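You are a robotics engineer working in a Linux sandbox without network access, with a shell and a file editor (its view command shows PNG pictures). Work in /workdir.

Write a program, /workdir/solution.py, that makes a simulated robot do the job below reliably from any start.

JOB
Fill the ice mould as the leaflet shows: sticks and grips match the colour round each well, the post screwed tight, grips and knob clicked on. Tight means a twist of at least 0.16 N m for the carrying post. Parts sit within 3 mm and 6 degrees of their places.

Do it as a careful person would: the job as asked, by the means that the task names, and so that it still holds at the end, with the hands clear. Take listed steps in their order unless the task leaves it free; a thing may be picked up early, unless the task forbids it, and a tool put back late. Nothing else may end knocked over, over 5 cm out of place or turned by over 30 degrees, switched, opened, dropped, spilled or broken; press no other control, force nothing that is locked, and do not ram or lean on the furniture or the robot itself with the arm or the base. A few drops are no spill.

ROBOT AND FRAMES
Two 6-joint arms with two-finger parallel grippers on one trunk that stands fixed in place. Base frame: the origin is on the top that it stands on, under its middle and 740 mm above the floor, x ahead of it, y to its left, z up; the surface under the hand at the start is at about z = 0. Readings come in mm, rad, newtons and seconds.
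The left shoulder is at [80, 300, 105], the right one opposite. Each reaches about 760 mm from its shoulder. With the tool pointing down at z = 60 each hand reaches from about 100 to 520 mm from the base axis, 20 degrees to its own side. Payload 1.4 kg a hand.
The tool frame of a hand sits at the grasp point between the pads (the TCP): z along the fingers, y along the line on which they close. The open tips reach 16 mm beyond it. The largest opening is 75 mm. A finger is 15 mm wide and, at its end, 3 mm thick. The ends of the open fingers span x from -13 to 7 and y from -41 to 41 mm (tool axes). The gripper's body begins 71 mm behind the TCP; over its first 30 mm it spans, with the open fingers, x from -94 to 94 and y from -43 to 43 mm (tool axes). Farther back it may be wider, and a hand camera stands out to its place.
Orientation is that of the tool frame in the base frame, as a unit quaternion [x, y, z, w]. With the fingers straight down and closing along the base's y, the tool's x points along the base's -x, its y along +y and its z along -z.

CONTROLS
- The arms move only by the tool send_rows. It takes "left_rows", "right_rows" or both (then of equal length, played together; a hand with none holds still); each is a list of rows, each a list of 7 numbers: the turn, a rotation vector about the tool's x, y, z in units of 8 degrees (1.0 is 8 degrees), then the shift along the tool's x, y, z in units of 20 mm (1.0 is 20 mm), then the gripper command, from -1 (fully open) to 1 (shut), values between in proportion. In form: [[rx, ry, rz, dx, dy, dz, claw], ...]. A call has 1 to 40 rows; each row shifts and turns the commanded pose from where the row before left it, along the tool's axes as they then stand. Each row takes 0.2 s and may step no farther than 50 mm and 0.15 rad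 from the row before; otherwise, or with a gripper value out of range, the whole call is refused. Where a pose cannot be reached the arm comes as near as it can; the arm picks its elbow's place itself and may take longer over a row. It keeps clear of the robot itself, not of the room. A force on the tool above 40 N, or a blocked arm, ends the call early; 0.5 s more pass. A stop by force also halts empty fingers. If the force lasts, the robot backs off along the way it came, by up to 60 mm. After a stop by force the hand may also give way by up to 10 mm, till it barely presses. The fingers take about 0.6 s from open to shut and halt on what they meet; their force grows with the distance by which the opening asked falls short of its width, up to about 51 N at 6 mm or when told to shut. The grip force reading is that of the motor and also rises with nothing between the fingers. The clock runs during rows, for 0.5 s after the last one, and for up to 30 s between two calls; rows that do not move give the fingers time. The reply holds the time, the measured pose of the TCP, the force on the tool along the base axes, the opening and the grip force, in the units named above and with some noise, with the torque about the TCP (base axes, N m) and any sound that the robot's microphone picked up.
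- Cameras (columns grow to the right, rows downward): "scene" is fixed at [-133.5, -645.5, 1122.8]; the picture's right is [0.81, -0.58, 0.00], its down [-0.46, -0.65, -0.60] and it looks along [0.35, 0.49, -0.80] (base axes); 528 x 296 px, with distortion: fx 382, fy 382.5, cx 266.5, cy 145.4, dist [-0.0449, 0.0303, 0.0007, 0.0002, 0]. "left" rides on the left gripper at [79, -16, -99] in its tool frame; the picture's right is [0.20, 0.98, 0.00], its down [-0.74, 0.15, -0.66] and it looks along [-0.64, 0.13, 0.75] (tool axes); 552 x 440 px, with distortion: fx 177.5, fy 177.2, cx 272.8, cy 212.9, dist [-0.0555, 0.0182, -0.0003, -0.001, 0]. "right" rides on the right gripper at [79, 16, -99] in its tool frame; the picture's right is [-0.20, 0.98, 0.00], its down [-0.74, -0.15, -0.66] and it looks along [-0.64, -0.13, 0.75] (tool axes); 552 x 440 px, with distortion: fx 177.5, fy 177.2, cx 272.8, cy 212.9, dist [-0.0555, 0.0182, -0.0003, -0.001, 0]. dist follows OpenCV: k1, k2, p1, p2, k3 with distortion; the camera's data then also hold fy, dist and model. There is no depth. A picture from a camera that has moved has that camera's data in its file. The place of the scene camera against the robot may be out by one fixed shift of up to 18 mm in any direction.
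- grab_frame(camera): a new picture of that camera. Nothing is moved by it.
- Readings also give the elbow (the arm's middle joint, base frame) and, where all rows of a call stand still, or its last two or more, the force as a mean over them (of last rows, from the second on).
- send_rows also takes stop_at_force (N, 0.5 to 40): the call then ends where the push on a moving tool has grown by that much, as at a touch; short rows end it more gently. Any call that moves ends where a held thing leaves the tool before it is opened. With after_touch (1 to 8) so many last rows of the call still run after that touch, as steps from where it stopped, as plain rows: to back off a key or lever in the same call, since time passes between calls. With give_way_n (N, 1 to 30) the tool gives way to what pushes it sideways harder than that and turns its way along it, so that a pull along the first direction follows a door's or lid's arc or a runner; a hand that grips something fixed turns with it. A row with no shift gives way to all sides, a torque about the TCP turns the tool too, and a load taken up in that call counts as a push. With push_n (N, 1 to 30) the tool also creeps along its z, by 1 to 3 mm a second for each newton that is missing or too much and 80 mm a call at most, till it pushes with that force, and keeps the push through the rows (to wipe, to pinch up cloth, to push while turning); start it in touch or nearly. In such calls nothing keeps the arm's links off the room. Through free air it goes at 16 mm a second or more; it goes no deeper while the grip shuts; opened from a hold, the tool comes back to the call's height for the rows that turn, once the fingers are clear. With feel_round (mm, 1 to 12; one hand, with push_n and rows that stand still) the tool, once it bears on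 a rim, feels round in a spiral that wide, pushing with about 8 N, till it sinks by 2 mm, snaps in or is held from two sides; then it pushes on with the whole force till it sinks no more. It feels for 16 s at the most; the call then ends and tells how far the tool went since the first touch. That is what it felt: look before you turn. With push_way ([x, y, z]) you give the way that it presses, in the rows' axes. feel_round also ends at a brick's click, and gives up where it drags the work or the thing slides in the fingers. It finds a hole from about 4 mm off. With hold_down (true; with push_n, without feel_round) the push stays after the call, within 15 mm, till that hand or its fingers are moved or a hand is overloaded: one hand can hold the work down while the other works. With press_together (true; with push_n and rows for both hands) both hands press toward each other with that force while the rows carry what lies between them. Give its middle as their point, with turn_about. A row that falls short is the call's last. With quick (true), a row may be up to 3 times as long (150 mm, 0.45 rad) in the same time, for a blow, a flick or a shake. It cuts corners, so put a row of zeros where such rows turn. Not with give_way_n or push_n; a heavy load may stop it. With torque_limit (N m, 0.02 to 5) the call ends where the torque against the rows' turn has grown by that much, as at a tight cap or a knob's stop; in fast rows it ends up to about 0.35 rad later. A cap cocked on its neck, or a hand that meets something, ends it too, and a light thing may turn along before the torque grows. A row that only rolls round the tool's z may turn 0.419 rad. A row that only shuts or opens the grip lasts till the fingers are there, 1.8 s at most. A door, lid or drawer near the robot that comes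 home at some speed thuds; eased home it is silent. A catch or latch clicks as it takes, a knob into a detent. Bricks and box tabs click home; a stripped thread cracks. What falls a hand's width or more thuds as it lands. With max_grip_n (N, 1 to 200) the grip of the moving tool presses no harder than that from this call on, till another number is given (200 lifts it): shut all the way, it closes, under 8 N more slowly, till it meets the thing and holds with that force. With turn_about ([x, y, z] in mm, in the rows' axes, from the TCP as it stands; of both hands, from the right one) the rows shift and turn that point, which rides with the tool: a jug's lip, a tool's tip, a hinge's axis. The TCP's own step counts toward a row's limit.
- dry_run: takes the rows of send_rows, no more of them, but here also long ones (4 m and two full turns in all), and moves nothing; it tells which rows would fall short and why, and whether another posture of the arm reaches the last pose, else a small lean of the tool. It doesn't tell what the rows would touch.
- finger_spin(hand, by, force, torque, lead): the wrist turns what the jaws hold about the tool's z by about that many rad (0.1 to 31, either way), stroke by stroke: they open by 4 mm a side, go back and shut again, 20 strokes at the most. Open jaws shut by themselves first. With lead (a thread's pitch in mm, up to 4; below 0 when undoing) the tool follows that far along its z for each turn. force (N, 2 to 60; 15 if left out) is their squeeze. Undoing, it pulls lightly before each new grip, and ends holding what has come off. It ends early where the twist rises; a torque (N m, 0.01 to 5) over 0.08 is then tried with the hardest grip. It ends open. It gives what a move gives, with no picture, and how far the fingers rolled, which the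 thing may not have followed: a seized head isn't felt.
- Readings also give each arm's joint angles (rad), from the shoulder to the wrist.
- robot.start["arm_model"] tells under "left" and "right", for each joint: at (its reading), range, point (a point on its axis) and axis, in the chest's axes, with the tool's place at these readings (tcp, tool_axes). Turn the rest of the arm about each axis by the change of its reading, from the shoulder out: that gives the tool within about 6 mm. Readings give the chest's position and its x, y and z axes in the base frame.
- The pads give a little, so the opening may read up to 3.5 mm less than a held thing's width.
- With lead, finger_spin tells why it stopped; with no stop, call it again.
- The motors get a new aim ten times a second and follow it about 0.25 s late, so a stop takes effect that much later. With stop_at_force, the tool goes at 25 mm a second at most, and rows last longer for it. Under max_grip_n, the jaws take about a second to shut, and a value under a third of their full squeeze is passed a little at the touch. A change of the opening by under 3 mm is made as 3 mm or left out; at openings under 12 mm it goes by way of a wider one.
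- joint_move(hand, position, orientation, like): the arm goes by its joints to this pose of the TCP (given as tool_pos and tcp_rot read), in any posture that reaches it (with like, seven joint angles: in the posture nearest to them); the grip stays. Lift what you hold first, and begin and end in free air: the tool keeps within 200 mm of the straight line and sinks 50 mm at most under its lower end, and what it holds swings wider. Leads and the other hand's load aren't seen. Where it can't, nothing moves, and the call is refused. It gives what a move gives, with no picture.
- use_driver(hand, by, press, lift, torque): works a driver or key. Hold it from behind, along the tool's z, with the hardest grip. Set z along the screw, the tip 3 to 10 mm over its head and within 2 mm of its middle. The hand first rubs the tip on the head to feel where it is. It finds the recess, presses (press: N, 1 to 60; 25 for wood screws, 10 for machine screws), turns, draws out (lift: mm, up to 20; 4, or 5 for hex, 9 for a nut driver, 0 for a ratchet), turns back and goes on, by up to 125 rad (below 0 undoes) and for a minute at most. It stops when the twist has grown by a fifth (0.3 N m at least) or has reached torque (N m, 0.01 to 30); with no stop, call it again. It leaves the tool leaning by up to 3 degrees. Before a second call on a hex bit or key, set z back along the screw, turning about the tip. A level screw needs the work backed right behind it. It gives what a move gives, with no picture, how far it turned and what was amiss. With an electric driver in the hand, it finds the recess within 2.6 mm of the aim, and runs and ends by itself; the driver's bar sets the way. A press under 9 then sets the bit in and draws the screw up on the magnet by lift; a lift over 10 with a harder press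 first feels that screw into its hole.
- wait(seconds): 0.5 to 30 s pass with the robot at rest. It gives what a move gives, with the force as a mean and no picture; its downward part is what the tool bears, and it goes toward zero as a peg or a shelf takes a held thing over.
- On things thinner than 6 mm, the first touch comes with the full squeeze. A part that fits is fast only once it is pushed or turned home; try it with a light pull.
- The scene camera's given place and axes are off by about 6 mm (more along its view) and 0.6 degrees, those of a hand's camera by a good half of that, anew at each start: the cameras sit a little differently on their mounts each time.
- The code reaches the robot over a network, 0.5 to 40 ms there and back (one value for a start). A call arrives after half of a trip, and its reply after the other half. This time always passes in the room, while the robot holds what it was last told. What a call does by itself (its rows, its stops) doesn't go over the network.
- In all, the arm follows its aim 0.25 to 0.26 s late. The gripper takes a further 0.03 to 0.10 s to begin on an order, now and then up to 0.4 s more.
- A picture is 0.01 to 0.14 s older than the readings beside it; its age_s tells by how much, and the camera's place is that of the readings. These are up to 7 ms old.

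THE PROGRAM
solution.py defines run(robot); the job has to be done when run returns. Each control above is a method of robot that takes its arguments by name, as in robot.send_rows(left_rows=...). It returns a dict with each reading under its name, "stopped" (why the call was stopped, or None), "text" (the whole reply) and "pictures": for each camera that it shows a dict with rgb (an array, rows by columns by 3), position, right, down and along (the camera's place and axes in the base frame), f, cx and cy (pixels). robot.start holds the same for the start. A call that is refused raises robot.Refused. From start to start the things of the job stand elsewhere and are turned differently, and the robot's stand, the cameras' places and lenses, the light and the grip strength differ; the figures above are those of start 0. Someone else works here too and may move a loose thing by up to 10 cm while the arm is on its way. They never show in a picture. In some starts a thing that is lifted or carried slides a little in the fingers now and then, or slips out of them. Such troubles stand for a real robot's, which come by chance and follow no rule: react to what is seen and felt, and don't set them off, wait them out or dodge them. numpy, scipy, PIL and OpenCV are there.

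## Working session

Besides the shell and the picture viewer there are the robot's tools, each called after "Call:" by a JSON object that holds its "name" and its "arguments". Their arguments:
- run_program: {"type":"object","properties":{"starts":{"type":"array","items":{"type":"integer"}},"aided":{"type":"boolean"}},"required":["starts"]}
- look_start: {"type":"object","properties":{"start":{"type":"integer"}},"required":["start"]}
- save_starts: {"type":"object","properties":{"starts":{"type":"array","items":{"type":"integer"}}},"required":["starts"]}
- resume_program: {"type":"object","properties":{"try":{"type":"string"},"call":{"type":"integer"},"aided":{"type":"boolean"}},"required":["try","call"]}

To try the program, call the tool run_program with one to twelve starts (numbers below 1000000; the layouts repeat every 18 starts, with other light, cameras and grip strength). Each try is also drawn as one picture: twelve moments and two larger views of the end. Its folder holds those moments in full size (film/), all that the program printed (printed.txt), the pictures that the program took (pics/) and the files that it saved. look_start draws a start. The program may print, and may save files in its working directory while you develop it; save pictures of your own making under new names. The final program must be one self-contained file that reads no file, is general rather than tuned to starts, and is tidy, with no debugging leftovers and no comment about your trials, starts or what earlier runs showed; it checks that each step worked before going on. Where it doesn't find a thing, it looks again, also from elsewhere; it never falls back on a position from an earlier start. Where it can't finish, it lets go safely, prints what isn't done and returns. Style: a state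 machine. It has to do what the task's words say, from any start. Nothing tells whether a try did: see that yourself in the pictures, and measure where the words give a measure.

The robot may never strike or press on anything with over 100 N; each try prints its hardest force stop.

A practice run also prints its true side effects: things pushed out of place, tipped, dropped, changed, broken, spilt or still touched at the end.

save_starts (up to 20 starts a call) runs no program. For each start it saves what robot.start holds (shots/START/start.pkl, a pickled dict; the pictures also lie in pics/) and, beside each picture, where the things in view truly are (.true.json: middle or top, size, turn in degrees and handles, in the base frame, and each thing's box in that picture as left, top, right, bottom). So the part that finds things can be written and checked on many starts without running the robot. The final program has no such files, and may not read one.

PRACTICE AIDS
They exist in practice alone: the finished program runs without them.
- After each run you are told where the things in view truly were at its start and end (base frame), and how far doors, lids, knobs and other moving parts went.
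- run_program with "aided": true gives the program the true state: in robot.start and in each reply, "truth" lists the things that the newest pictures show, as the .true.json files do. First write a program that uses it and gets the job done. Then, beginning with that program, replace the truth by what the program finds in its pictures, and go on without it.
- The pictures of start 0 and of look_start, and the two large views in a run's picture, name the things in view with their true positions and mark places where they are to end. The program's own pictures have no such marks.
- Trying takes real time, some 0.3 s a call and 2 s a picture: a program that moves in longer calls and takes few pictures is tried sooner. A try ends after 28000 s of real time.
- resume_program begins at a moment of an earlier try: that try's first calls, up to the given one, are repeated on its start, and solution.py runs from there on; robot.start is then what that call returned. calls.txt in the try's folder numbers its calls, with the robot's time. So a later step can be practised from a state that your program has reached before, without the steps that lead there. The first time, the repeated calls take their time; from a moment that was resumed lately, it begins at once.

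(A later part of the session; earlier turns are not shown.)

```bash
cd /workdir && cat src/c_parts.py && cat q_so.py q_so2.py q_so3.py
```

```text
# ---------------------------------------------------------------- parts

# Each shape is a stack of cylinders (radius, from, to), measured from its foot.
SHAPES = {
    "post": [(9.7, 0, 79), (13.6, 79, 100), (5.0, 100, 114)],
    "tube": [(14.3, 0, 2.5), (17.0, 2.5, 50)],
    "stick": [(8.8, 0, 2.5), (10.7, 2.5, 60), (9.3, 60, 61.5)],
    "grip": [(20.7, 0, 29), (19.3, 29, 30.5), (8.0, 30.5, 48), (6.9, 48, 49)],
    "knob": [(14.2, 0, 1), (15.2, 1, 18.5), (19.4, 18.5, 20), (21.0, 20, 28.5), (18.4, 28.5, 31)],
}
TOP_EDGES = {"post": ("plain", 13.3, 100), "tube": ("ridge", 15.25, 50), "stick": ("plain", 9.3, 61.5)}
COLLAR = {"post": 18, "stick": 12}
WEIGHTS = {"post": 1.5}
COLOURS = ("purple", "orange", "green")

# grasp: height of the pads above the part's foot; opening: of the jaws, to go round it.
# Then heights of its foot above the block: where it meets what it goes on, and at home; and the steps by which
# it is lowered, each as the height aimed at and the height that it has to get below.
Handling = namedtuple("Handling", "grasp opening entry seat steps")
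HANDLING = {
    "post": Handling(88, 44, 14, 0, ((6.5, 10.5), (1, 9))),
    "tube": Handling(36, 48, 0, -19, ((-8, -4), (-20, -14))),
    "stick": Handling(53, 36, 31, -15, ((22.5, 26.5), (-4, 4))),
    "grip": Handling(45, 32, 43, 20, ((24, 27.9),)),
    "knob": Handling(22, 56, 114, 100, ((106.5, 110.5), (100, 107))),
}
HIDDEN = {"tube": 21, "stick": 48}   # so much of a seated part is out of sight
CLICKING = ("grip", "knob")
HOVER = 40.0


class Part:
    def __init__(self, kind, colour, foot, axis=UP):
        self.kind, self.colour, self.foot, self.axis = kind, colour, np.array(foot, float), unit(np.array(axis, float))
        self.shape = SHAPES[kind]
        self.height, self.radius = self.shape[-1][2], max(step[0] for step in self.shape)

    def __str__(self):
        return " ".join(filter(None, [self.colour, self.kind]))

    def moved(self, pose):
        return Part(self.kind, self.colour, pose(self.foot), pose.R @ self.axis)

    def shifted(self, by):
        return Part(self.kind, self.colour, self.foot + by, self.axis)

    def laid(self, spot, heading):
        """The part as it rests on its side, with its middle over a spot."""
        radius, low, _ = max(self.shape)
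        slope = (radius - self.shape[0][0]) / low if low > self.height / 2 else 0.0
        foot = spot + (radius - slope * low) * UP - self.height / 2 * level(heading)
        return Part(self.kind, self.colour, foot, level(heading) + slope * UP)

    def middle(self):
        return self.foot + self.axis * self.height / 2

    def lies(self):
        return self.axis[2] < 0.7

    def width(self, height):
        """What the pads feel at this height over the foot."""
        return 2 * max((radius for radius, low, high in self.shape if low - 4 < height < high + 6), default=-FULL_GAP)

    def surface(self):
        return np.vstack([self.circle(radius, height, 0, 8)[0] for radius, low, high in self.shape
                          for height in np.linspace(low, high, int((high - low) / 20) + 2)])

    def cylinders(self):
        """Upright cylinders (x, y, radius, top) that contain the part."""
        if self.lies():
            return [[x, y, radius + 1, z + radius] for radius, low, high in self.shape
                    for x, y, z in self.foot + np.arange(low, high + 4, 8)[:, None] * self.axis]
        return [[*self.foot[:2], radius, self.foot[2] + high] for radius, _, high in self.shape
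                if not any(wider > radius and higher > high for wider, _, higher in self.shape)]

    def blocks(self, eye, points, margin, beyond=1.0):
        """Whether the line of sight to each point (or so many times as far) passes through the part."""
        start, rays = eye - self.foot, points - eye
        z, dz = start @ self.axis, rays @ self.axis
        dz = np.where(abs(dz) < 1e-6, 1e-6, dz)
        start, rays = start - z * self.axis, rays - dz[:, None] * self.axis
        a, b = (rays * rays).sum(1) + 1e-9, rays @ start
        hit = np.zeros(len(points), bool)
        for radius, low, high in self.shape:
            root = b * b - a * (start @ start - (radius + margin) ** 2)
            half = np.sqrt(np.maximum(root, 0))
            t0, t1 = (low - margin - z) / dz, (high + margin - z) / dz
            enter = np.maximum(np.maximum((-b - half) / a, np.minimum(t0, t1)), 0)
            leave = np.minimum(np.minimum((half - b) / a, np.maximum(t0, t1)), beyond)
            hit |= (root > 0) & (enter < leave)
        return hit

    def outline(self, eye, spacing=2.0):
        """Points on the part's silhouette, the directions along it, and those out of it."""
        toward = eye - self.foot
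        toward = toward - (toward @ self.axis) * self.axis
        pieces = []
        for radius, low, high in self.shape:
            pieces += [self.circle(radius, low, -1, spacing), self.circle(radius, high, 1, spacing)]
            if norm(toward) > 1.05 * radius:
                heights = np.arange(low + spacing, high - spacing / 2, spacing)[:, None]
                for graze in np.arccos(radius / norm(toward)) * np.array([1, -1]):
                    radial = rot(graze * self.axis) @ unit(toward)
                    pieces.append(np.broadcast_arrays(self.foot + heights * self.axis + radius * radial, self.axis, radial))
        edge = np.concatenate(pieces, 1)
        return edge[:, ~self.blocks(eye, edge[0] + 0.05 * edge[2], 0.0, beyond=9.0)]

    def circle(self, radius, height, facing, spacing):
        u = unit(np.cross(self.axis, [0.8, 0.5, 0.3]))
        angles = np.arange(0, 2 * np.pi, spacing / radius)[:, None]
        radial = np.cos(angles) * u + np.sin(angles) * np.cross(self.axis, u)
        return np.array([self.foot + height * self.axis + radius * radial, np.cross(self.axis, radial), radial + facing * self.axis])

    def edges(self, eye, sunk):
        """The edges to be looked for, each with the way in which it shows; the lowest so many mm are out of sight."""
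        outline = self.outline(eye)
        heights = (outline[0] - self.foot) @ self.axis
        if self.kind not in TOP_EDGES:
            return [("colour", outline[:, heights > sunk])]
        style, radius, height = TOP_EDGES[self.kind]
        top = self.circle(radius, height, 0, 1.5)
        return [("plain" if self.kind == "post" else "colour", outline[:, (heights > sunk) & (abs(heights - height) > 0.1)]),
                (style, top[:, ~self.blocks(eye, top[0] + 0.1 * self.axis, 0.0)])]


# The colour of each part: direction in RGB, range of brightness, and the angle at which a colour is no longer like it.
NEUTRAL = (0.577, 0.577, 0.577)
LOOKS = {
    ("stick", "green"): ((0.56, 0.76, 0.33), 50, 170, 0.22), ("grip", "green"): ((0.44, 0.80, 0.41), 110, 300, 0.22),
    ("stick", "orange"): ((0.89, 0.44, 0.13), 140, 290, 0.25), ("grip", "orange"): ((0.85, 0.48, 0.20), 180, 350, 0.18),
    ("stick", "purple"): ((0.81, 0.35, 0.46), 55, 180, 0.25), ("grip", "purple"): ((0.64, 0.38, 0.67), 110, 340, 0.22),
    ("tube", None): (NEUTRAL, 250, 400, 0.13), ("knob", None): (NEUTRAL, 170, 450, 0.09), ("post", None): (NEUTRAL, 130, 450, 0.11),
}


def likeness(rgb, kind, colour):
    """From 0 to 1, how much each pixel has the part's hue."""
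    direction, low, _, limit = LOOKS[kind, colour]
    brightness = norm(rgb) + 1e-3
    angle = np.arccos(np.minimum(rgb @ unit(np.array(direction)) / brightness, 1))
    return (np.clip(1 - angle / limit, 0, 0.8) / 0.8 * (brightness > 0.6 * low)).astype(np.float32)


def edge_strength(view, part, style, at, normals, reach):
    """How much each place along the normals looks like the part's edge; 1 is just enough."""
    offsets, change = view.profiles(view.rgb, at, normals, reach)
    if style == "plain":
        return offsets, norm(change) / 10
    if style == "ridge":
        blue = cv2.GaussianBlur(np.ascontiguousarray(view.rgb[..., 2]), (0, 0), 0.7)
        inner, middle, outer = (view.sample(blue, at[:, None] + (offsets[:, None] + d) * normals[:, None]) for d in (-3, 0, 3))
        return offsets, np.sqrt(np.maximum(middle - inner, 0) * np.maximum(middle - outer, 0)) / 4
    direction, low, high, _ = LOOKS[part.kind, part.colour]
    direction = unit(np.array(direction, np.float32))
    unlike = norm(view.rgb - np.clip(view.rgb @ direction, low, high)[..., None] * direction)
    toward = np.maximum(-view.profiles(unlike, at, normals, reach)[1], 0)
    return offsets, toward / 4 if part.kind == "tube" else np.sqrt(toward * norm(change)) / 12


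class Fit:
    """A part moved onto its edges in a picture.

    The columns of spread are the likely moves: shifts of the part's middle and turns about it.
    shown is the share of its edges that is in view, agreed the share of those that fits,
    and ends_agreed the same for the edges that the third move shifts."""

    def __init__(self, view, part, spread, others=(), sunk=-1.0, reaches=(5, 3, 2)):
        self.part, self.shown, self.agreed, self.ends_agreed, self.covariance = part, 0.0, 0.0, 0.0, spread @ spread.T
        middle, total = part.middle(), np.zeros(spread.shape[1] + 1)

        def motion(x):
            move = spread @ x[:-1]
            return STILL.turned(move[3:], middle).shifted(move[:3])

        for reach in reaches:
            now, rows, count = motion(total), [], 0
            for style, (points, tangents, outward) in part.moved(now).edges(view.pose.p, sunk):
                at, normals = view.across(points, tangents, outward)
                shown = view.shows(points, at, others, 2.0)
                count += len(shown)
                if not shown.any():
                    continue
                points, at, normals = now.inverse()(points[shown]), at[shown], normals[shown]
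                offsets, strength = edge_strength(view, part, style, at, normals, reach)
                errors, height = peaks(offsets, strength, np.exp(-(offsets / reach) ** 2 / 2))
                slopes = [((view.pixels(motion(total + 1e-3 * e)(points)) - at) * normals).sum(1) / 1e-3
                          for e in np.eye(len(total))[:-1]]
                swell = 0.0 if style == "ridge" else 0.25
                rows += list(np.column_stack([errors - swell * total[-1], height > 1, *slopes, np.full(len(at), swell)]))
            if len(rows) < 15:
                return
            rows = np.array(rows)
            errors, found, slopes = rows[:, 0], rows[:, 1], rows[:, 2:]
            step, information = robust_step(slopes, errors, found / 0.8 ** 2, np.eye(len(total)), -total, max(reach / 2, 1.0))
            total += step
        self.part, self.shown = part.moved(motion(total)), len(rows) / count
        fitting = found * (abs(errors - slopes @ step) < 0.9)
        self.agreed, self.ends_agreed = np.mean(fitting), np.average(fitting, weights=abs(slopes[:, 2]))
        self.covariance = spread @ np.linalg.inv(information)[:-1, :-1] @ spread.T


LYING = np.diag([5, 5, 5, 0.1, 0.1, 0.1])


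def standing(aside, up):
    return np.diag([aside, aside, up, 0, 0, 0])[:, :3]


def held_at(load):
    """How far from the foot of a held part (tool frame) the pads are."""
    return (PAD - load.foot) @ load.axis


def fills(load, gap, slide=0.0):
    """Whether a held part, slid so far along its axis, is as wide as the gap between the fingers."""
    return abs(load.width(held_at(load) - slide) - gap) < 5


def slides(load, gap):
    """How far a held part may have slid along its axis."""
    back = np.arange(3.5, max(held_at(load) - HANDLING[load.kind].grasp, 0) + 4, 3.5)
    return [slide for slide in (0, *back, *np.arange(-3.5, -33, -3.5)) if fills(load, gap, slide)]


def fit_load(view, tool, load, solids, settle, knocked):
    """The held part (tool frame): as it was, unless the picture shows clearly that it has slid or swivelled.

    With settle, a good fit close by is taken as well; a part that has been knocked is readily believed to have swivelled."""
    part, jaws, pad = load.moved(tool), tool.R[:, 1], tool(PAD)

    def fit(slide, angle, spread):
        """The spread is that across the pads, toward one of them, along the axis, and of the turns about the first two."""
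        start = part.shifted(slide * part.axis).moved(STILL.turned(angle * jaws, pad))
        across = np.cross(jaws, start.axis)
        moves = [[*way, 0, 0, 0] for way in (across, jaws, start.axis)]
        moves += [[*np.cross(way, start.middle() - pad), *way] for way in (across, jaws)]
        return Fit(view, start, np.transpose(moves) * spread, solids)

    def in_hand(fit):
        return fit.part.moved(tool.inverse())

    if not fills(load, view.gap):   # it has slipped on to a thinner end, and may hang askew
        fits = [fit(slide, angle, [1.5, 0.6, 1.5, 0.02, 0.05]) for slide in slides(load, view.gap) for angle in (0, 0.06, -0.06)]
        return in_hand(max(fits, key=lambda fit: (fit.agreed + fit.ends_agreed) * fills(in_hand(fit), view.gap)))
    fits = [fit(slide, 0, [1.3 if settle else 0.6, 0.4, 1.2, 0, 0]) for slide in slides(load, view.gap)]
    stay, best = fits[0], max(fits, key=lambda fit: fit.ends_agreed * (fit.shown > 0.33))
    if best.shown > 0.33 and best.ends_agreed > max(0.5, stay.ends_agreed + 0.25):
        return in_hand(best)
    if settle:
        return in_hand(stay) if stay.agreed > 0.62 else load
    best = max((fit(0, angle, [0.3, 0.4, 1.0, 0, 0.05]) for angle in (0, 0.06, -0.06)), key=lambda fit: fit.agreed)
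    needed = max(0.75, stay.agreed + (-0.02 if knocked else 0.2))
    return in_hand(best) if best.shown > 0.48 and best.agreed > needed and norm(best.part.foot - part.foot) > 1.2 else load


def ring_colours(view, frame, solids):
    """For each well, how much of its ring in the picture has each of the colours."""
    hues = np.array([LOOKS["grip", colour][0] for colour in COLOURS])
    hues, votes = unit(hues - hues.mean(1, keepdims=True)), np.zeros((6, 3))
    for k in range(6):
        points = frame(WELL_CIRCLE * level(k * np.pi / 3) + 21.5 * level(np.arange(24) * np.pi / 12))
        at = view.pixels(points)
        rgb = view.sample(view.rgb, at)[view.shows(points, at, solids, 2.0)]
        votes[k] = (unit(rgb - rgb.mean(1, keepdims=True)) @ hues.T > 0.8).sum(0) / len(points)
    return votes


def standout(view, kind, colour, feet):
    """How well a part standing on each of the feet would stand out in the picture, and how far that counts."""
    radius, low, high = {"post": (13.6, 100, 100), "stick": (10.7, 14, 56), "knob": (21, 27, 31)}.get(kind, max(SHAPES[kind]))
    u = unit((view.pose.p - feet) * [1, 1, 0])[:, None]
    v = np.cross(UP, u)
    heights = np.linspace(low, high, 4)

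    def mean(image, places):
        a, b, z = np.array(places).T[:, :, None]
        at = view.pixels(feet[:, None] + a * u + b * v + z * UP)
        seen = view.sees(at)
        return (view.sample(image, at) * seen).sum(1) / (seen.sum(1) + 1e-6), seen.mean(1)

    r, out, like = 0.65 * radius, radius + 5, likeness(view.rgb, kind, colour)
    inside, seen = mean(like, [(0, b, z) for b in (-r, r) for z in heights] + [(r, 0, low), (-r, 0, high), (0, 0, high)])
    around = [(0, b, z) for b in (-out, out) for z in heights] + [(-out, 0, high), (-0.7 * out, 0.7 * out, high), (-0.7 * out, -0.7 * out, high)]
    outside, _ = mean(like, around + [(out, 0, -2)] * 2)
    score = inside - outside
    if kind == "post":
        shade = np.log(view.rgb.mean(2) + 10)
        shaft, beside = ([(0, b, z) for b in (-w, w) for z in (20, 35, 50, 65)] for w in (6, 16))
        score = 0.6 * score + np.clip(mean(shade, beside)[0] - mean(shade, shaft)[0], -0.3, 0.3)
    return score, (seen > 0.3) * seen ** 2


def steep(view, feet):
    """Whether the camera looks down on these places steeply enough to tell things apart."""
    toward = view.pose.p - feet
    return (toward[..., 2] > 0.62 * norm(toward)) & view.sees(view.pixels(feet + 25 * UP))


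def search_parts(views, kind, colour, count, known, feet):
    """Up to so many parts of one kind that stand on any of these places, apart from the known ones."""
    total, weight = np.zeros(len(feet)), np.zeros(len(feet))
    for view in views:
        near = np.flatnonzero(steep(view, feet))
        score, counts = standout(view, kind, colour, feet[near])
        total[near] += score * counts
        weight[near] += counts
    score, found = total / (weight + 0.6), []
    for part in known:
        score[norm((feet - part.foot)[:, :2]) < part.radius + 8] = 0
    for _ in range(count + 14):
        best = score.argmax()
        if len(found) == count or score[best] < 0.12:
            break
        fits = [Fit(view, Part(kind, colour, feet[best]), standing(4, 1.5), [*known, *found], COLLAR.get(kind, -1), (7, 5, 3, 2))
                for view in views if steep(view, feet[best])]
        weights = np.array([fit.shown ** 3 / norm(fit.covariance.diagonal()) ** 0.25 for fit in fits]) + 1e-9
        agreed = weights @ [fit.agreed for fit in fits] / weights.sum() if fits else 0.0
        good = agreed > (0.55 if colour else 0.66) and max(fit.shown for fit in fits) > 0.6
        score[norm(feet - feet[best]) < (32 if good else 14)] = 0
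        if good:
            weights *= [fit.agreed ** 4 for fit in fits]
            found.append(Part(kind, colour, weights @ [fit.part.foot for fit in fits] / weights.sum()))
    return found


def fallen_guesses(view, kind, colour, known, places):
    """The few ways of lying on one of these places in which a part would stand out best in the picture."""
    model, like = Part(kind, colour, np.zeros(3)), likeness(view.rgb, kind, colour)
    middles = places + 0.85 * model.radius * UP
    at = view.pixels(middles)
    middles = middles[steep(view, middles) & view.shows(middles, at, known, 3.0) & (view.sample(like, at) > 0.2)]
    axes, heights = level(np.arange(36) * np.pi / 18), np.linspace(0.1, 0.9, 7) * model.height
    radii = np.array([next(radius for radius, _, high in model.shape if height < high) for height in heights])[:, None]
    score, guesses = np.zeros((len(middles), len(axes))), []
    for k, axis in enumerate(axes):
        centres = middles[:, None] + (heights - model.height / 2)[:, None] * axis
        aside = unit(np.cross(axis, view.pose.p - middles))[:, None]
        for way in (aside, -aside):
            inside, outside = view.pixels(centres + way * radii / 2), view.pixels(centres + way * (radii + 5))
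            contrast = np.minimum(norm(view.sample(view.rgb, inside) - view.sample(view.rgb, outside)) / 40, 1)
            score[:, k] += (contrast * view.sample(like, inside) * view.sees(outside)).mean(1)
    while len(guesses) < 16 and score.max(initial=0) > 0.4:
        m, k = np.unravel_index(score.argmax(), score.shape)
        score[np.ix_(norm(middles - middles[m]) < 10, axes @ axes[k] > 0.9)] = 0
        guesses.append(Part(kind, colour, middles[m] - axes[k] * model.height / 2, axes[k]))
    return guesses


def search_fallen(views, kind, colour, known, places):
    """How well a part on its side fits the pictures at its best place, and the part there."""
    return max((fit_fallen(views[k:] + views[:k], guess, known) for k, view in enumerate(views)
                for guess in fallen_guesses(view, kind, colour, known, places)), key=lambda found: found[0], default=(0.0, None))


def fit_fallen(views, part, known):
    """How well a lying part fits the pictures, in which it is fitted one after the other, and where it then is."""
    views, spread, fits = [view for view in views if steep(view, part.middle())], LYING, []
    for view in 2 * views:
        fits.append(Fit(view, part, spread, known, -1, (7, 5, 3, 2)))
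        part, spread = fits[-1].part, np.linalg.cholesky(fits[-1].covariance + 0.03 * LYING ** 2)
    fits = fits[len(views):]
    return sum(fit.agreed * fit.shown for fit in fits) / (sum(fit.shown for fit in fits) + 0.3) * part.lies(), part
from off import *
import os
rows=[]
for d in sorted(sum((glob.glob('runs/%s*'%p) for p in sys.argv[1:]),[])):
    R=Run(os.path.basename(d));st=R.states
    for i,s in enumerate(st[:-1]):
        if s['state']!='CHECK': continue
        j=whole._loads(s['job']);site=j.move.site
        if not site or site.kind!='stick': continue
        n=min(k for k in R.looks if k>s['n']);v=R.view(n);T=v.truth
        if not T: continue
        b=[t for t in T if 'block' in t['name']];
        if not b: continue
        b=b[0];B=j.table.block;turn=B.turn+wrap(np.radians(b['yaw']+120)-B.turn,np.pi/3)
        w=np.array(b['centre'][:2])+64*level(turn+site.well*np.pi/3)[:2]
        near=lambda k:min((np.array(t['centre'][:2]) for t in T if k in t['name']),key=lambda c:norm(c-w),default=np.array([999,999]))
        so,to=near('stick')-w,near('tube')-w
        if norm(so)>8 or norm(to)>8: continue
        h=j.heading;M=rot_z(-h)[:2,:2]
        fr=fit_rings(v,B,j.table.solids(),3.0,0.008);part=j.table.seated(site).moved(fr);others=[o for o in j.table.solids() if norm((o.foot-part.foot)[:2])>5]
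        f=Fit(v,part,standing(2,0.3),others,48);vo=fr.R.T@(f.part.foot-part.foot);vo=(rot_z(turn)@vo)[:2]
        prev=[x for x in st[:i] if x['state']=='RELEASE'][-1];jp=whole._loads(prev['job']);load=jp.arm.load;lo=(rot_z(turn)@jp.load_offset())[:2]
        ax=jp.arm.pose().R@load.axis
        rows.append([*(M@so),*(M@to),*(M@vo),*(M@lo),np.degrees(np.arccos(-load.axis[2])),['purple','orange','green'].index(load.colour),*(M@ax[:2]*1000),jp.load_offset()[2]])
x=np.array(rows);np.save('/tmp/so.npy',x);print(len(x))
for k,l in ((0,'stick'),(2,'tube'),(4,'seen'),(6,'held')): print(l,'mean',x[:,k:k+2].mean(0),'sd',x[:,k:k+2].std(0),'r',np.percentile(norm(x[:,k:k+2]),[50,90,98,100]))
d=x[:,:2]-x[:,2:4];print('stick-tube',d.mean(0),d.std(0),np.percentile(norm(d),[50,90,98,100]))
d=x[:,:2]-x[:,4:6];print('true-seen',d.mean(0),d.std(0));d=x[:,:2]-x[:,6:8];print('true-held',d.mean(0),d.std(0));d=x[:,4:6]-x[:,6:8];print('seen-held',d.mean(0),d.std(0))
for c in range(3): m=x[:,9]==c;print(c,'true',x[m,:2].mean(0),'seen',x[m,4:6].mean(0),'true-seen sd',(x[m,:2]-x[m,4:6]).std(0))
from off import *
import os
S=[]
for d in sorted(sum((glob.glob('runs/%s*'%p) for p in sys.argv[1:]),[])):
    R=Run(os.path.basename(d));st=R.states;mine=[]
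    last=R.view(max(R.looks)).truth
    for i,s in enumerate(st[:-1]):
        if s['state']!='CHECK': continue
        j=whole._loads(s['job']);site=j.move.site
        if not site or site.kind!='stick': continue
        n=min(k for k in R.looks if k>s['n']);v=R.view(n);T=v.truth
        b=[t for t in T or [] if 'block' in t['name']]
        if not b: continue
        b=b[0];B=j.table.block;turn=B.turn+wrap(np.radians(b['yaw']+120)-B.turn,np.pi/3)
        w=np.array(b['centre'][:2])+64*level(turn+site.well*np.pi/3)[:2]
        near=lambda T,k:min((np.array(t['centre'][:2]) for t in T if k in t['name']),key=lambda c:norm(c-w),default=np.array([999,999]))
        so=near(T,'stick')-w
        if norm(so)>8: continue
        fr=fit_rings(v,B,j.table.solids(),3.0,0.008);j.table.block=Block.at(fr);part=j.table.seated(site).moved(fr);others=[o for o in j.table.solids() if norm((o.foot-part.foot)[:2])>5]
        v.truth=None;v.rgb=v.rgb.astype(np.float16)
        S.append(dict(v=v,fr=fr,part=part,others=others,true=fr.R@rot_z(-turn)@np.r_[so,0],run=d,end=near(last,'stick')-near(T,'stick'),tube=fr.R@rot_z(-turn)@np.r_[near(T,'tube')-w,0]))
pickle.dump(S,open('/tmp/sticks.pkl','wb'));print(len(S))
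e=np.array([s['end'] for s in S]);e=e[norm(e)<9];print('later moves',len(e),Counter(norm(e).round(1).tolist()))
from off import *
S=pickle.load(open('/tmp/sticks.pkl','rb'))
for s in S: s['v'].rgb=s['v'].rgb.astype(np.float32)
def ev(tag,f):
    E=[]
    for s in S:
        u=unit((s['part'].foot-s['v'].pose.p)*[1,1,0]);d=f(s)-s['part'].foot-s['true'];E.append([d@u,d@np.cross(UP,u),COLOURS.index(s['part'].colour),np.degrees(np.arcsin(unit(s['v'].pose.p-s['part'].foot-60*UP)[2]))])
    E=np.array(E);print(tag,'mean',E[:,:2].mean(0),'sd',E[:,:2].std(0),'by colour',[(E[E[:,2]==c,0].mean().round(2).item(),E[E[:,2]==c,0].std().round(2).item()) for c in range(3)],'max',norm(E[:,:2]).max().round(1),'corr elev %.2f'%np.corrcoef(E[:,0],E[:,3])[0,1]);return E
if __name__=='__main__':
  for dz in (0,-1,-2):
    E=ev('dz %d'%dz,lambda s:Fit(s['v'],s['part'].shifted(dz*UP),standing(2,0.05),s['others'],48).part.foot)
  print(np.percentile(E[:,3],[0,50,100]))
  ims=[]
  for s in S[::13]:
    f=Fit(s['v'],s['part'].shifted(-UP),standing(2,0.05),s['others'],48);ims.append(draw(s['v'],[e[1][0] for e in f.part.edges(s['v'].pose.p,48)],sc=5,box=(*s['v'].pixels(s['part'].foot+55*UP),56,56)))
  out(ims,6)
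```

```bash
cd /workdir && cat src/e_arm.py src/f_plan.py
```

```text
# ---------------------------------------------------------------- arms

BACKLASH = np.array([0.0034, 0.0012, 0.0005, 0.0006, 0.0028, 0.0014])  # a link trails its motor by this much
RUN_UP = 0.018                                                         # shorter steps stick and slip
STIFFNESS = np.array([80.0, 80, 80, 10, 10, 10]) * 1000                # N mm for each rad
FOLDED = 2.45                                                          # an elbow that brings the wrist near the body
FULL_GRIP = 200


def lag(side, q, ways):
    """How far each joint trails its command when it runs one way (1, -1) or none: its friction grows with its load."""
    tool, points, axes = chain(side, q)
    outward = np.cross(axes[1], UP)
    reach, overhang = (tool.p - points[1]) @ outward, (tool([-44, 0, -110]) - points[3]) @ outward
    friction = np.array([7.8, 2.5 + 0.0625 * reach, 19.7, 19.7 + 0.066 * abs(overhang), 17.9, 15.7])
    return (ways * friction + [0.6, 1.3 - 0.016 * reach, -2.4, 2 - 0.074 * overhang, 0, 0.9]) / 1000


def as_row(step):
    return [*(np.degrees(rotvec(step.R)) / 8).tolist(), *(step.p / 20).tolist()]


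class Arm:
    """One arm. Poses are true ones: the motors' readings corrected by a calibration."""

    def __init__(self, robot, side):
        self.robot, self.side, self.foot = robot, side, np.array([60.0, 300.0 * SIDE[side], 0.0])
        self.offsets, self.backlash, self.play = np.zeros(6), BACKLASH.copy(), np.zeros(6)
        self.base = STILL
        self.trim = np.zeros((3, 6))   # added to the lag, for each way that a joint may run
        self.opening, self.load, self.sounds = FULL_GAP, None, ""
        self.mishaps = []              # the hand's poses when something went wrong
        self.read(robot.start)
        self.command = forward(side, self.q)
        self.first_view = self.view = View(robot.start["pictures"][side])
        self.mount = self.given_mount = self.command.inverse() @ self.view.pose

    def read(self, reply):
        side = self.side
        q = np.delete(np.array(reply[side + "_joint angles"], float), 2)
        tool = forward(side, q).p
        slopes = jacobian(side, q, tool)[:3]
        self.q = q + slopes.T @ np.linalg.solve(slopes @ slopes.T + 200 ** 2 * np.eye(3), reply[side + "_tool_pos"] - tool)
        self.gap = reply[side + "_finger_gap"]
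        self.force, self.torque = np.array(reply[side + "_contact_force"]), np.array(reply[side + "_torque"])
        self.sounds += str(reply.get("heard") or "")

    def at(self):
        """Where the links are, in terms of motor angles without backlash."""
        return self.q - self.backlash * self.play

    def pose(self, q=None):
        return self.base @ forward(self.side, (self.at() if q is None else q) + self.offsets)

    def joints(self, pose):
        q = inverse(self.side, self.base.inverse() @ pose)
        return None if q is None else q - self.offsets

    def bearing(self, point):
        return np.arctan2(point[1] - self.foot[1], point[0] - self.foot[0])

    def shape(self):
        """Points all over the hand and its load, in the tool's frame."""
        hand = hand_points(self.side, max(self.gap, self.opening))
        return np.vstack([hand, self.load.surface()]) if self.load else hand

    def look(self):
        view = self.view = View(self.robot.grab_frame(camera=self.side)["pictures"][self.side])
        view.q, view.play, view.gap = self.q, self.play, self.gap
        view.pose = self.pose() @ self.mount
        view.free *= hand_mask(view, self.mount)
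        return view

    def send(self, commands):
        """Plays joint commands, one a row."""
        poses, q = [self.command], inverse(self.side, self.command)
        q = self.q if q is None else q
        for goal in commands:
            goal = np.clip(goal, JOINT_MIN - [0, 0, 0.06, 0, 0, 0], JOINT_MAX - 0.003)
            whole = poses[-1].inverse() @ forward(self.side, goal)
            pieces = int(max(norm(whole.p) / 46, norm(rotvec(whole.R)) / 0.14)) + 1
            poses += [forward(self.side, q + (goal - q) * piece / pieces) for piece in range(1, pieces + 1)]
            q = goal
        for first in range(1, len(poses), 40):
            self.play_rows(poses[first:first + 40])

    def play_rows(self, poses, **options):
        claw = float(1 - 2 * self.opening / FULL_GAP)
        rows = [[*as_row(before.inverse() @ after), claw] for before, after in zip([self.command, *poses], poses)]
        reply = self.robot.send_rows(**{self.side + "_rows": rows}, **options)
        self.read(reply)
        self.command = poses[-1]
        if "short by 0.0 mm" in reply["text"] and not reply["stopped"]:   # the robot has only given up some of the turn
            self.command = Pose(self.command.p, forward(self.side, self.q).R)
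        elif reply["stopped"] or "short by" in reply["text"]:
            self.command = forward(self.side, self.q)
            raise Trouble("the %s arm was held up: %s" % (self.side, reply["stopped"] or "out of reach"))

    def allows(self, pose):
        """Whether the robot lets the hand come down to a pose, as it keeps a wide berth of its own body."""
        hand = pose(hand_points(self.side, FULL_GAP))
        foot = min((self.foot, self.foot * [1, -1, 1]), key=lambda foot: norm(foot - pose.p))
        if norm((hand - foot)[:, :2]).min() > 105 and self.joints(pose)[2] < FOLDED:
            return True
        outward, rows, before = unit((pose.p - foot) * [1, 1, 0]), [], self.command
        for shift in (70 * outward + 80 * UP, 45 * UP - 8 * outward, -4 * UP - 8 * outward):
            after = forward(self.side, self.joints(pose)).shifted(shift)
            rows.append([*as_row(before.inverse() @ after), -0.3])
            before = after
        return not re.search(r"fall short: row [\d, ]*[23]", self.robot.dry_run(**{self.side + "_rows": rows})["text"])

    def doubt(self, pose):
        """How often something has gone wrong with the hand at about this pose, or over it."""
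        return sum(norm((pose.p - other.p) * [1, 1, 0.3]) < 28 and norm(rotvec(pose.R @ other.R.T)) < 0.2 for other in self.mishaps)

    def ways(self, path):
        """Which way each joint has to be urged at each point of a path."""
        path = np.vstack([self.at(), path])
        ways = np.zeros((len(path) - 1, 6), int)
        for j in range(6):
            at, way = path[0, j], 0
            for k in range(1, len(path)):
                ahead = path[k:, j] - at
                far = np.flatnonzero(abs(ahead) > 0.0015)
                if len(far) and ahead[0] * ahead[far[0]] >= 0:
                    way = int(np.sign(ahead[far[0]]))
                if way * ahead[0] > 0:
                    at = path[k, j]
                ways[k - 1, j] = way
        return ways

    def lead(self, q, force):
        """How far the joints' commands have to run ahead for the tool to push upward with a force."""
        return force * jacobian(self.side, q, forward(self.side, q).p)[2] / STIFFNESS

    def follow(self, path, free=True):
        """Moves through joint positions, one a row, leading each joint by its friction and backlash.

        A move through free air also trims the lead for the next ones."""
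        self.feel_load()
        path, start = np.array(path), self.q
        ways = self.ways(path)
        motors = path + self.backlash * np.where(ways == 0, self.play, ways)
        lift = WEIGHTS.get(self.load.kind, 0.0) if self.load else 0.0
        commands = [q + lag(self.side, q, way) + self.trim[way, range(6)] + self.lead(q, lift) for q, way in zip(motors, ways)]
        self.send([*commands, commands[-1]])
        self.feel_load()
        if free and abs(motors[-1] - self.q).max() > 0.08:
            raise Trouble("the %s arm didn't get to its place" % self.side)
        trail, play = np.vstack([start, motors]), self.play.copy()
        for j, way in enumerate(ways[-1]):
            other = np.flatnonzero(ways[:, j] == -way) if way else []
            turn = other[-1] + 1 if len(other) else 0
            run = self.q[j] - trail[turn, j]
            play[j] = np.clip((-way if turn else play[j]) + run / self.backlash[j], -1, 1)
            if free and min(way * run, way * (motors[-1, j] - trail[turn, j])) > 0.012:
                self.trim[way, j] = np.clip(self.trim[way, j] + 0.4 * (motors[-1, j] - self.q[j]), -0.01, 0.01)
        self.play = play

    def line(self, start, end, step=8.0):
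        """Joint positions along a straight line between two poses."""
        count = int(max(norm(end.p - start.p), 280 * norm(rotvec(end.R @ start.R.T))) / step) + 1
        path = [self.joints(start.toward(end, share)) for share in np.arange(1, count + 1) / count]
        if min(map(joint_room, path)) < -0.01:
            raise Trouble("a pose is out of the %s arm's reach" % self.side)
        return path

    def paced(self, corners, speed=36.0, finish=3.0):
        """A joint position for each row along a joint path, easing off at both ends."""
        corners = np.vstack([self.at(), corners])
        tips = np.array([forward(self.side, q).p for q in corners])
        lengths = np.maximum(norm(np.diff(tips, axis=0)), 280 * abs(np.diff(corners, axis=0)).max(1)) + 1e-3
        marks = np.r_[0, np.cumsum(lengths)]
        left, size, stops = marks[-1], finish, []
        while left > 0.3 * size or not stops:
            stops.append(left)
            left -= size
            size = min(speed, size * 1.8, max(0.6 * left, min(speed, 12.0)))
        return np.stack([np.interp(stops[::-1], marks, corners[:, j]) for j in range(6)], 1)

    def move(self, *poses, speed=36.0, finish=3.0, free=True):
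        poses = [self.pose(), *poses]
        self.follow(self.paced([q for a, b in zip(poses, poses[1:]) for q in self.line(a, b)], speed, finish), free)

    def rise(self, height):
        """Goes straight up by this much, or as far as the arm can; with a load that is fast, it comes back and tells so."""
        pose, path = self.pose(), []
        for lift in np.linspace(0, height, int(height / 6) + 2)[1:]:
            q = self.joints(pose.shifted(lift * UP))
            if joint_room(q) < min(0.03, joint_room(self.at())):
                break
            path.append(q)
        if path:
            self.follow(self.paced(path, finish=10.0), free=False)
            if self.load and self.pose(path[-1]).p[2] - self.pose().p[2] > 11:
                self.move(pose, free=False)
                return False
        return True

    def run_up(self, pose, point):
        """Joint positions a little above a pose, from which every joint has a fair step to make."""
        goal = self.joints(pose)
        steps = np.maximum(abs(self.line(pose, pose.shifted(8 * UP))[-1] - goal), RUN_UP)
        steps = steps * (2 * np.array(list(np.ndindex(*[2] * 6))) - 1)
        astray = sum(norm(steps @ jacobian(self.side, goal, p)[:3].T - 8 * UP) for p in (pose.p, pose(point)))
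        return goal + steps[astray.argmin()]

    def arrive(self, pose, point):
        """Comes down to a pose so that a point of the tool is right over its place."""
        goal, above = self.line(pose, pose)[-1], self.run_up(pose, point)
        self.follow([*self.paced([*self.line(self.pose(), self.pose(above))[:-1], above], finish=12.0), above, goal])

    def rock(self, pose, point, heading):
        """Rocks the hand at a pose about a point, sideways and then back and forth."""
        turns = [angle * level(heading + way) for way in (0, np.pi / 2) for angle in (0.03, 0.06, 0, -0.06, -0.03, 0)]
        self.follow([q for q in (self.joints(pose.turned(turn, point)) for turn in turns) if joint_room(q) > -0.01], free=False)

    def press(self, q, forces):
        """Pushes straight down from joint positions with these forces, one a row."""
        leads = [self.lead(q, -force) for force in forces]
        self.send([q + lead + lag(self.side, q, np.tanh(lead / 0.01)) for lead in [*leads, leads[-1]]])

    def jaws(self, opening, force=FULL_GRIP):
        self.opening = opening
        self.play_rows([self.command], max_grip_n=force)

    def holds(self):
        return bool(slides(self.load, self.gap))

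    def feel_load(self):
        if self.load and not self.holds():
            raise Trouble("the %s has left the fingers" % self.load)

    def heard_click(self):
        return "snap" in self.sounds or "click" in self.sounds

    def resync(self):
        """The robot's commanded pose drifts from the sum of the rows; a move by the joints sets it anew."""
        here = forward(self.side, self.q)
        with suppress(self.robot.Refused):
            self.read(self.robot.joint_move(hand=self.side, position=here.p.tolist(), like=np.insert(self.q, 2, 0).tolist(),
                                            orientation=Rotation.from_matrix(here.R).as_quat().tolist()))
            self.command, self.trim = here, np.zeros((3, 6))

    def calibrate(self, sightings, fingers):
        """Fits joint offsets, backlash, the base's tilt and the camera's mount to pictures of the block.

        sightings holds (view, the camera's pose in the block's frame). Gives the block and the worst misfit."""
        mount_error, information = fingers
        mount_root = np.linalg.cholesky(np.linalg.inv(np.linalg.inv(information) + np.diag([0.3] * 3 + [1e-6] * 3))).T
        first = Block.at(self.pose(sightings[0][0].q) @ self.mount @ sightings[0][1].inverse())
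        guess = np.r_[np.zeros(6), BACKLASH, 0, -0.008, 0, mount_error, first.centre[:2], first.turn]
        spread = np.r_[1e-4, [0.05] * 5, [0.0008] * 6, 0.01, 0.01, 4]

        def unpack(x):
            self.offsets, self.backlash = x[:6], np.maximum(x[6:12], 3e-4)
            self.base = Pose([0, 0, x[14]], np.eye(3)).turned([x[12], x[13], 0], self.foot)
            self.mount = remount(self.given_mount, x[15:21])
            return Block(*x[21:])

        def misfit(x):
            frame, errors = unpack(x).frame(), [(x - guess)[:15] / spread, mount_root @ (x - guess)[15:21]]
            for view, camera in sightings:
                seen = self.pose(view.q - x[6:12] * view.play) @ self.mount @ camera.inverse()
                errors += [(seen.p - frame.p) / 0.35, rotvec(seen.R @ frame.R.T) / 0.0013]
            return np.concatenate(errors)

        fit = least_squares(misfit, guess, x_scale=np.r_[spread, [1] * 3, [0.004] * 3, 5, 5, 0.02], loss="soft_l1", f_scale=2.5)
        return unpack(fit.x), 0.35 * norm(fit.fun[21:].reshape(-1, 6)[:, :3]).max()


# ---------------------------------------------------------------- keeping clear

TRANSIT_MARGINS = ((22.0, 60), (17.0, 120), (12.0, 200), (8.0, 300))   # each with the number of waypoints to be tried


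class Obstacles:
    """Upright cylinders (x, y, radius, top) on the table."""

    def __init__(self, cylinders):
        self.cylinders = np.array(cylinders, float)

    def clearance(self, points):
        low, high = points.min(0), points.max(0)
        x, y, radius, top = self.cylinders.T
        reach = radius + 30
        x, y, radius, top = self.cylinders[(x > low[0] - reach) & (x < high[0] + reach) & (y > low[1] - reach)
                                           & (y < high[1] + reach) & (top > low[2] - 30)].T
        aside, above = np.sqrt((points[:, :1] - x) ** 2 + (points[:, 1:2] - y) ** 2) - radius, points[:, 2:] - top
        apart = np.where((aside > 0) & (above > 0), np.sqrt(aside ** 2 + above ** 2), np.maximum(aside, above))
        return min(apart.min(initial=30.0), low[2] - TRAY_TOP)


def wall(point, heading, top):
    """A cylinder so wide that it fills all that lies beyond a point."""
    return [*(point[:2] + 1e5 * level(heading)[:2]), 1e5, top]


def route(arm, goal, obstacles, random):
    """Corners of a short joint path to the goal along which the hand and its load keep clear."""
    shape, ends = arm.shape(), np.array([arm.at(), goal])
    end_poses = [arm.pose(q) for q in ends]
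    end_room = [obstacles.clearance(pose(shape)) for pose in end_poses]
    scale = np.array([400.0, 400, 350, 220, 200, 130])
    raised = [arm.joints(pose.shifted(lift * UP)) for pose in end_poses for lift in (20, 45, 75, 110)]
    raised += [arm.joints(end_poses[0].toward(end_poses[1], share).shifted(lift * UP))
               for share in (0.25, 0.5, 0.75) for lift in (0, 45, 100)]

    def free(q):
        pose = arm.pose(q)
        near_ends = [room - 1.5 + margin / 160 * max(norm(pose.p - end.p) - 25, 0) for room, end in zip(end_room, end_poses)]
        return obstacles.clearance(pose(shape)) >= min(margin, *near_ends)

    def open_between(a, b):
        count = int(norm((b - a) * scale) / 9) + 1
        return all(free(a + (b - a) * ((k * 0.618 + 0.5) % 1)) for k in range(count + count // 2))

    for margin, count in TRANSIT_MARGINS:
        if open_between(*ends):
            return [goal]
        nodes = [*ends, *(q for q in raised if joint_room(q) > 0.05 and free(q))]
        for _ in range(30 * count):
            if len(nodes) == count:
                break
            q = ends[0] + np.clip(random.uniform(-0.3, 1.3), 0, 1) * (ends[1] - ends[0])
            q = nodes[random.integers(len(nodes))] if random.random() < 0.3 else q
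            q = q + random.normal(size=6) * random.uniform(10, 50 + count / 5) / scale
            if joint_room(q) > 0.07 and free(q):
                nodes.append(q)
        nodes, checked = np.array(nodes), set()
        cost = norm((nodes[:, None] - nodes) * scale) ** (1.0 + count / 600) + 40   # in a maze, short hops do better
        for _ in range(3 * count):
            length, before = dijkstra(cost, indices=0, return_predecessors=True)
            if length[1] >= 1e9:
                break
            path = [1]
            while path[-1]:
                path.append(before[path[-1]])
            for a, b in zip(path, path[1:]):
                if (a, b) not in checked and not open_between(nodes[a], nodes[b]):
                    cost[a, b] = cost[b, a] = 1e9
                    break
                checked.add((a, b))
            else:
                return list(nodes[path[-2::-1]])
    raise Trouble("no clear way for the %s arm" % arm.side)


# ---------------------------------------------------------------- choosing poses

BEST_STANCE = 19.0


def upright(load, foot, heading):
    """The tool pose that stands its load upright on a point."""
    across = unit(np.array([0.0, 1.0, 0.0]) - load.axis[1] * load.axis)
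    R = rot_z(heading) @ np.array([np.cross(across, load.axis), across, load.axis])
    return Pose(foot - R @ load.foot, R)


def toppled(load, part):
    """The tool pose that has its load where a lying part is, with the hand on the upper side."""
    heading = np.arctan2(part.axis[1], part.axis[0])
    pose = upright(load, part.foot, heading + np.pi * (load.axis[0] > 0))
    return pose.turned(np.arccos(part.axis[2]) * level(heading + np.pi / 2), part.foot)


def held(part, lean, share=1.0):
    """The part in the frame of a tool that has taken it with this lean, at a share of the usual height."""
    axis = attitude(0.0, lean).T @ UP
    return Part(part.kind, part.colour, PAD - share * HANDLING[part.kind].grasp * axis, axis)


def stance_merit(arm, pose, opening, rise, obstacles, pressing=False, to_beat=-np.inf):
    """How good a pose is for the hand to come down to; minus infinity if it won't do or doesn't beat a merit."""
    q = arm.joints(pose)
    if joint_room(q) < 0.035:
        return -np.inf
    lead = arm.lead(q, -30.0) if pressing else np.zeros(6)
    room = min(joint_room(q), joint_room(q + lead), joint_room(arm.joints(pose.shifted(rise * UP))))
    merit = 24 * min(room, 0.25) + 150 * min(room - 0.09, 0) - 10 * norm(lead[3:]) - 5 * arm.doubt(pose)
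    if room < 0.035 or merit + 13 <= to_beat:
        return -np.inf
    clearance = obstacles.clearance(pose(hand_points(arm.side, opening)))
    sight = obstacles.clearance(pose(np.linspace(PAD, arm.mount.p, 16)[4:]))
    merit += min(clearance, 13) + 2 * min(clearance - 6, 0) + 0.25 * np.clip(sight - 5, -12, 0)
    return merit if clearance > 1.5 and merit > to_beat and arm.allows(pose) else -np.inf


def best_stance(arm, load, foot, rise, obstacles, pressing=False):
    """The merit of the best heading at which the hand can stand a load on a point from above, and that heading."""
    best = (-np.inf, None)
    for turn in sorted(np.arange(-2.3, 2.31, 0.115), key=abs):
        heading, cost = arm.bearing(foot) + turn, 1.2 * abs(turn)
        if best[0] >= BEST_STANCE - cost:
            break
        merit = stance_merit(arm, upright(load, foot, heading), HANDLING[load.kind].opening, rise, obstacles, pressing, best[0] + cost)
        if merit - cost > best[0]:
            best = (merit - cost, heading)
    return best


def widest_sweep(arm, post, obstacles):
    """How the arm can turn the post farthest in one stroke: the angle, the post in the tool's frame, the headings."""
    hand, best = hand_points(arm.side, HANDLING["post"].opening), (0.0, None, None)
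    for lean in np.arange(0.1, 0.9, 0.07):
        load, run = held(post, lean), []
        for heading in arm.bearing(post.foot) + np.arange(2.4, -2.5, -0.1):
            pose = upright(load, post.foot, heading)
            fits = joint_room(arm.joints(pose)) > 0.08 and obstacles.clearance(pose(hand)) > 12
            run = run + [heading] if fits else []
            if len(run) > 5 and run[0] - run[-1] > best[0] + 0.05:
                if joint_room(arm.joints(upright(load, post.foot + (HOVER + 5) * UP, np.mean(run)))) > 0.07:
                    best = (run[0] - run[-1], load, run)
    return best


def viewpoint(arm, foci, spread, earlier, obstacles, random):
    """Joint positions from which the camera shows most of the table round some points, apart from the earlier views."""
    x, y = np.meshgrid(np.arange(110, 540, 30.0), np.arange(-600, 560, 30.0))
    cells, foci = np.stack([x, y, np.full_like(x, TRAY_TOP)], -1).reshape(-1, 3), np.array(foci)
    wanted = np.exp(-(norm((cells[:, None] - foci)[..., :2]).min(1) / spread) ** 2 / 2)
    for view in earlier:
        wanted *= 1 - 0.8 * shown_well(view, cells, view.pose)
    shape, best = arm.shape(), (0.0, None)
    for _ in range(400):
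        place = random.uniform([130, foci[:, 1].min() - 1.5 * spread, 110], [440, foci[:, 1].max() + 1.5 * spread, 250])
        pose = Pose(place, attitude(arm.bearing(place) + random.uniform(-1.0, 1.0), random.uniform(0.0, 0.5)))
        q, camera = arm.joints(pose), pose @ arm.mount
        if joint_room(q) < 0.12:
            continue
        gain = wanted @ shown_well(arm.view, cells, camera) / (1 + 0.08 * norm(q - arm.at()))
        gain *= np.prod([1 - np.exp(-(norm(camera.p - view.pose.p) / 60) ** 2) for view in earlier])
        if gain > best[0] and obstacles.clearance(pose(shape)) > 26:
            best = (gain, q)
    if best[1] is None:
        raise Trouble("the %s arm has no place to look from" % arm.side)
    return best[1]


def shown_well(view, cells, camera):
    """From 0 to 1, how well a camera at this pose shows things that stand on the cells."""
    toward = camera.p - cells
    aside = 14 * unit(np.cross(UP, toward))
    inside = [view.sees(view.pixels(cells + height * UP + s * aside, camera)) for height in (10, 55, 105) for s in (1, -1)]
    return np.mean(inside, 0) ** 3 * (toward[:, 2] > 0.66 * norm(toward)) * np.minimum(240 / norm(toward), 1)


def calibration_poses(arm, block, done, count, obstacles, random):
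    """Joint positions, as unlike each other and the done ones as can be, from which the rings are in view."""
    shape, found = arm.shape(), []
    rings = np.vstack([block.well(np.arange(6)) + aside for aside in 22 * level(np.arange(4) * np.pi / 2)])
    for _ in range(6000):
        pose = Pose(block.centre + random.uniform([-130, -130, 50], [70, 130, 170]),
                    attitude(arm.bearing(block.centre) + random.uniform(-1.1, 1.1), random.uniform(0, 0.65)))
        camera = pose @ arm.mount
        toward = camera.p - block.centre
        if norm(toward) > 260 or toward[2] < 0.6 * norm(toward) or joint_room(arm.joints(pose)) < 0.1:
            continue
        if arm.view.sees(arm.view.pixels(rings, camera)).mean() > 0.9 and obstacles.clearance(pose(shape)) > 26:
            found.append(arm.joints(pose))
        if len(found) == 200:
            break
    if len(found) < count:
        raise Trouble("the %s arm can't get the block in view" % arm.side)
    found, chosen = np.array(found), [arm.at(), *done]
    for _ in range(count):
        chosen.append(found[norm((found[:, None] - np.array(chosen)) * [1, 2, 2, 1.5, 1.5, 0.7]).min(1).argmax()])
    chosen, tour = chosen[-count:], [arm.at()]
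    while chosen:
        tour.append(chosen.pop(int(np.argmin([norm(q - tour[-1]) for q in chosen]))))
    return tour[1:]
```

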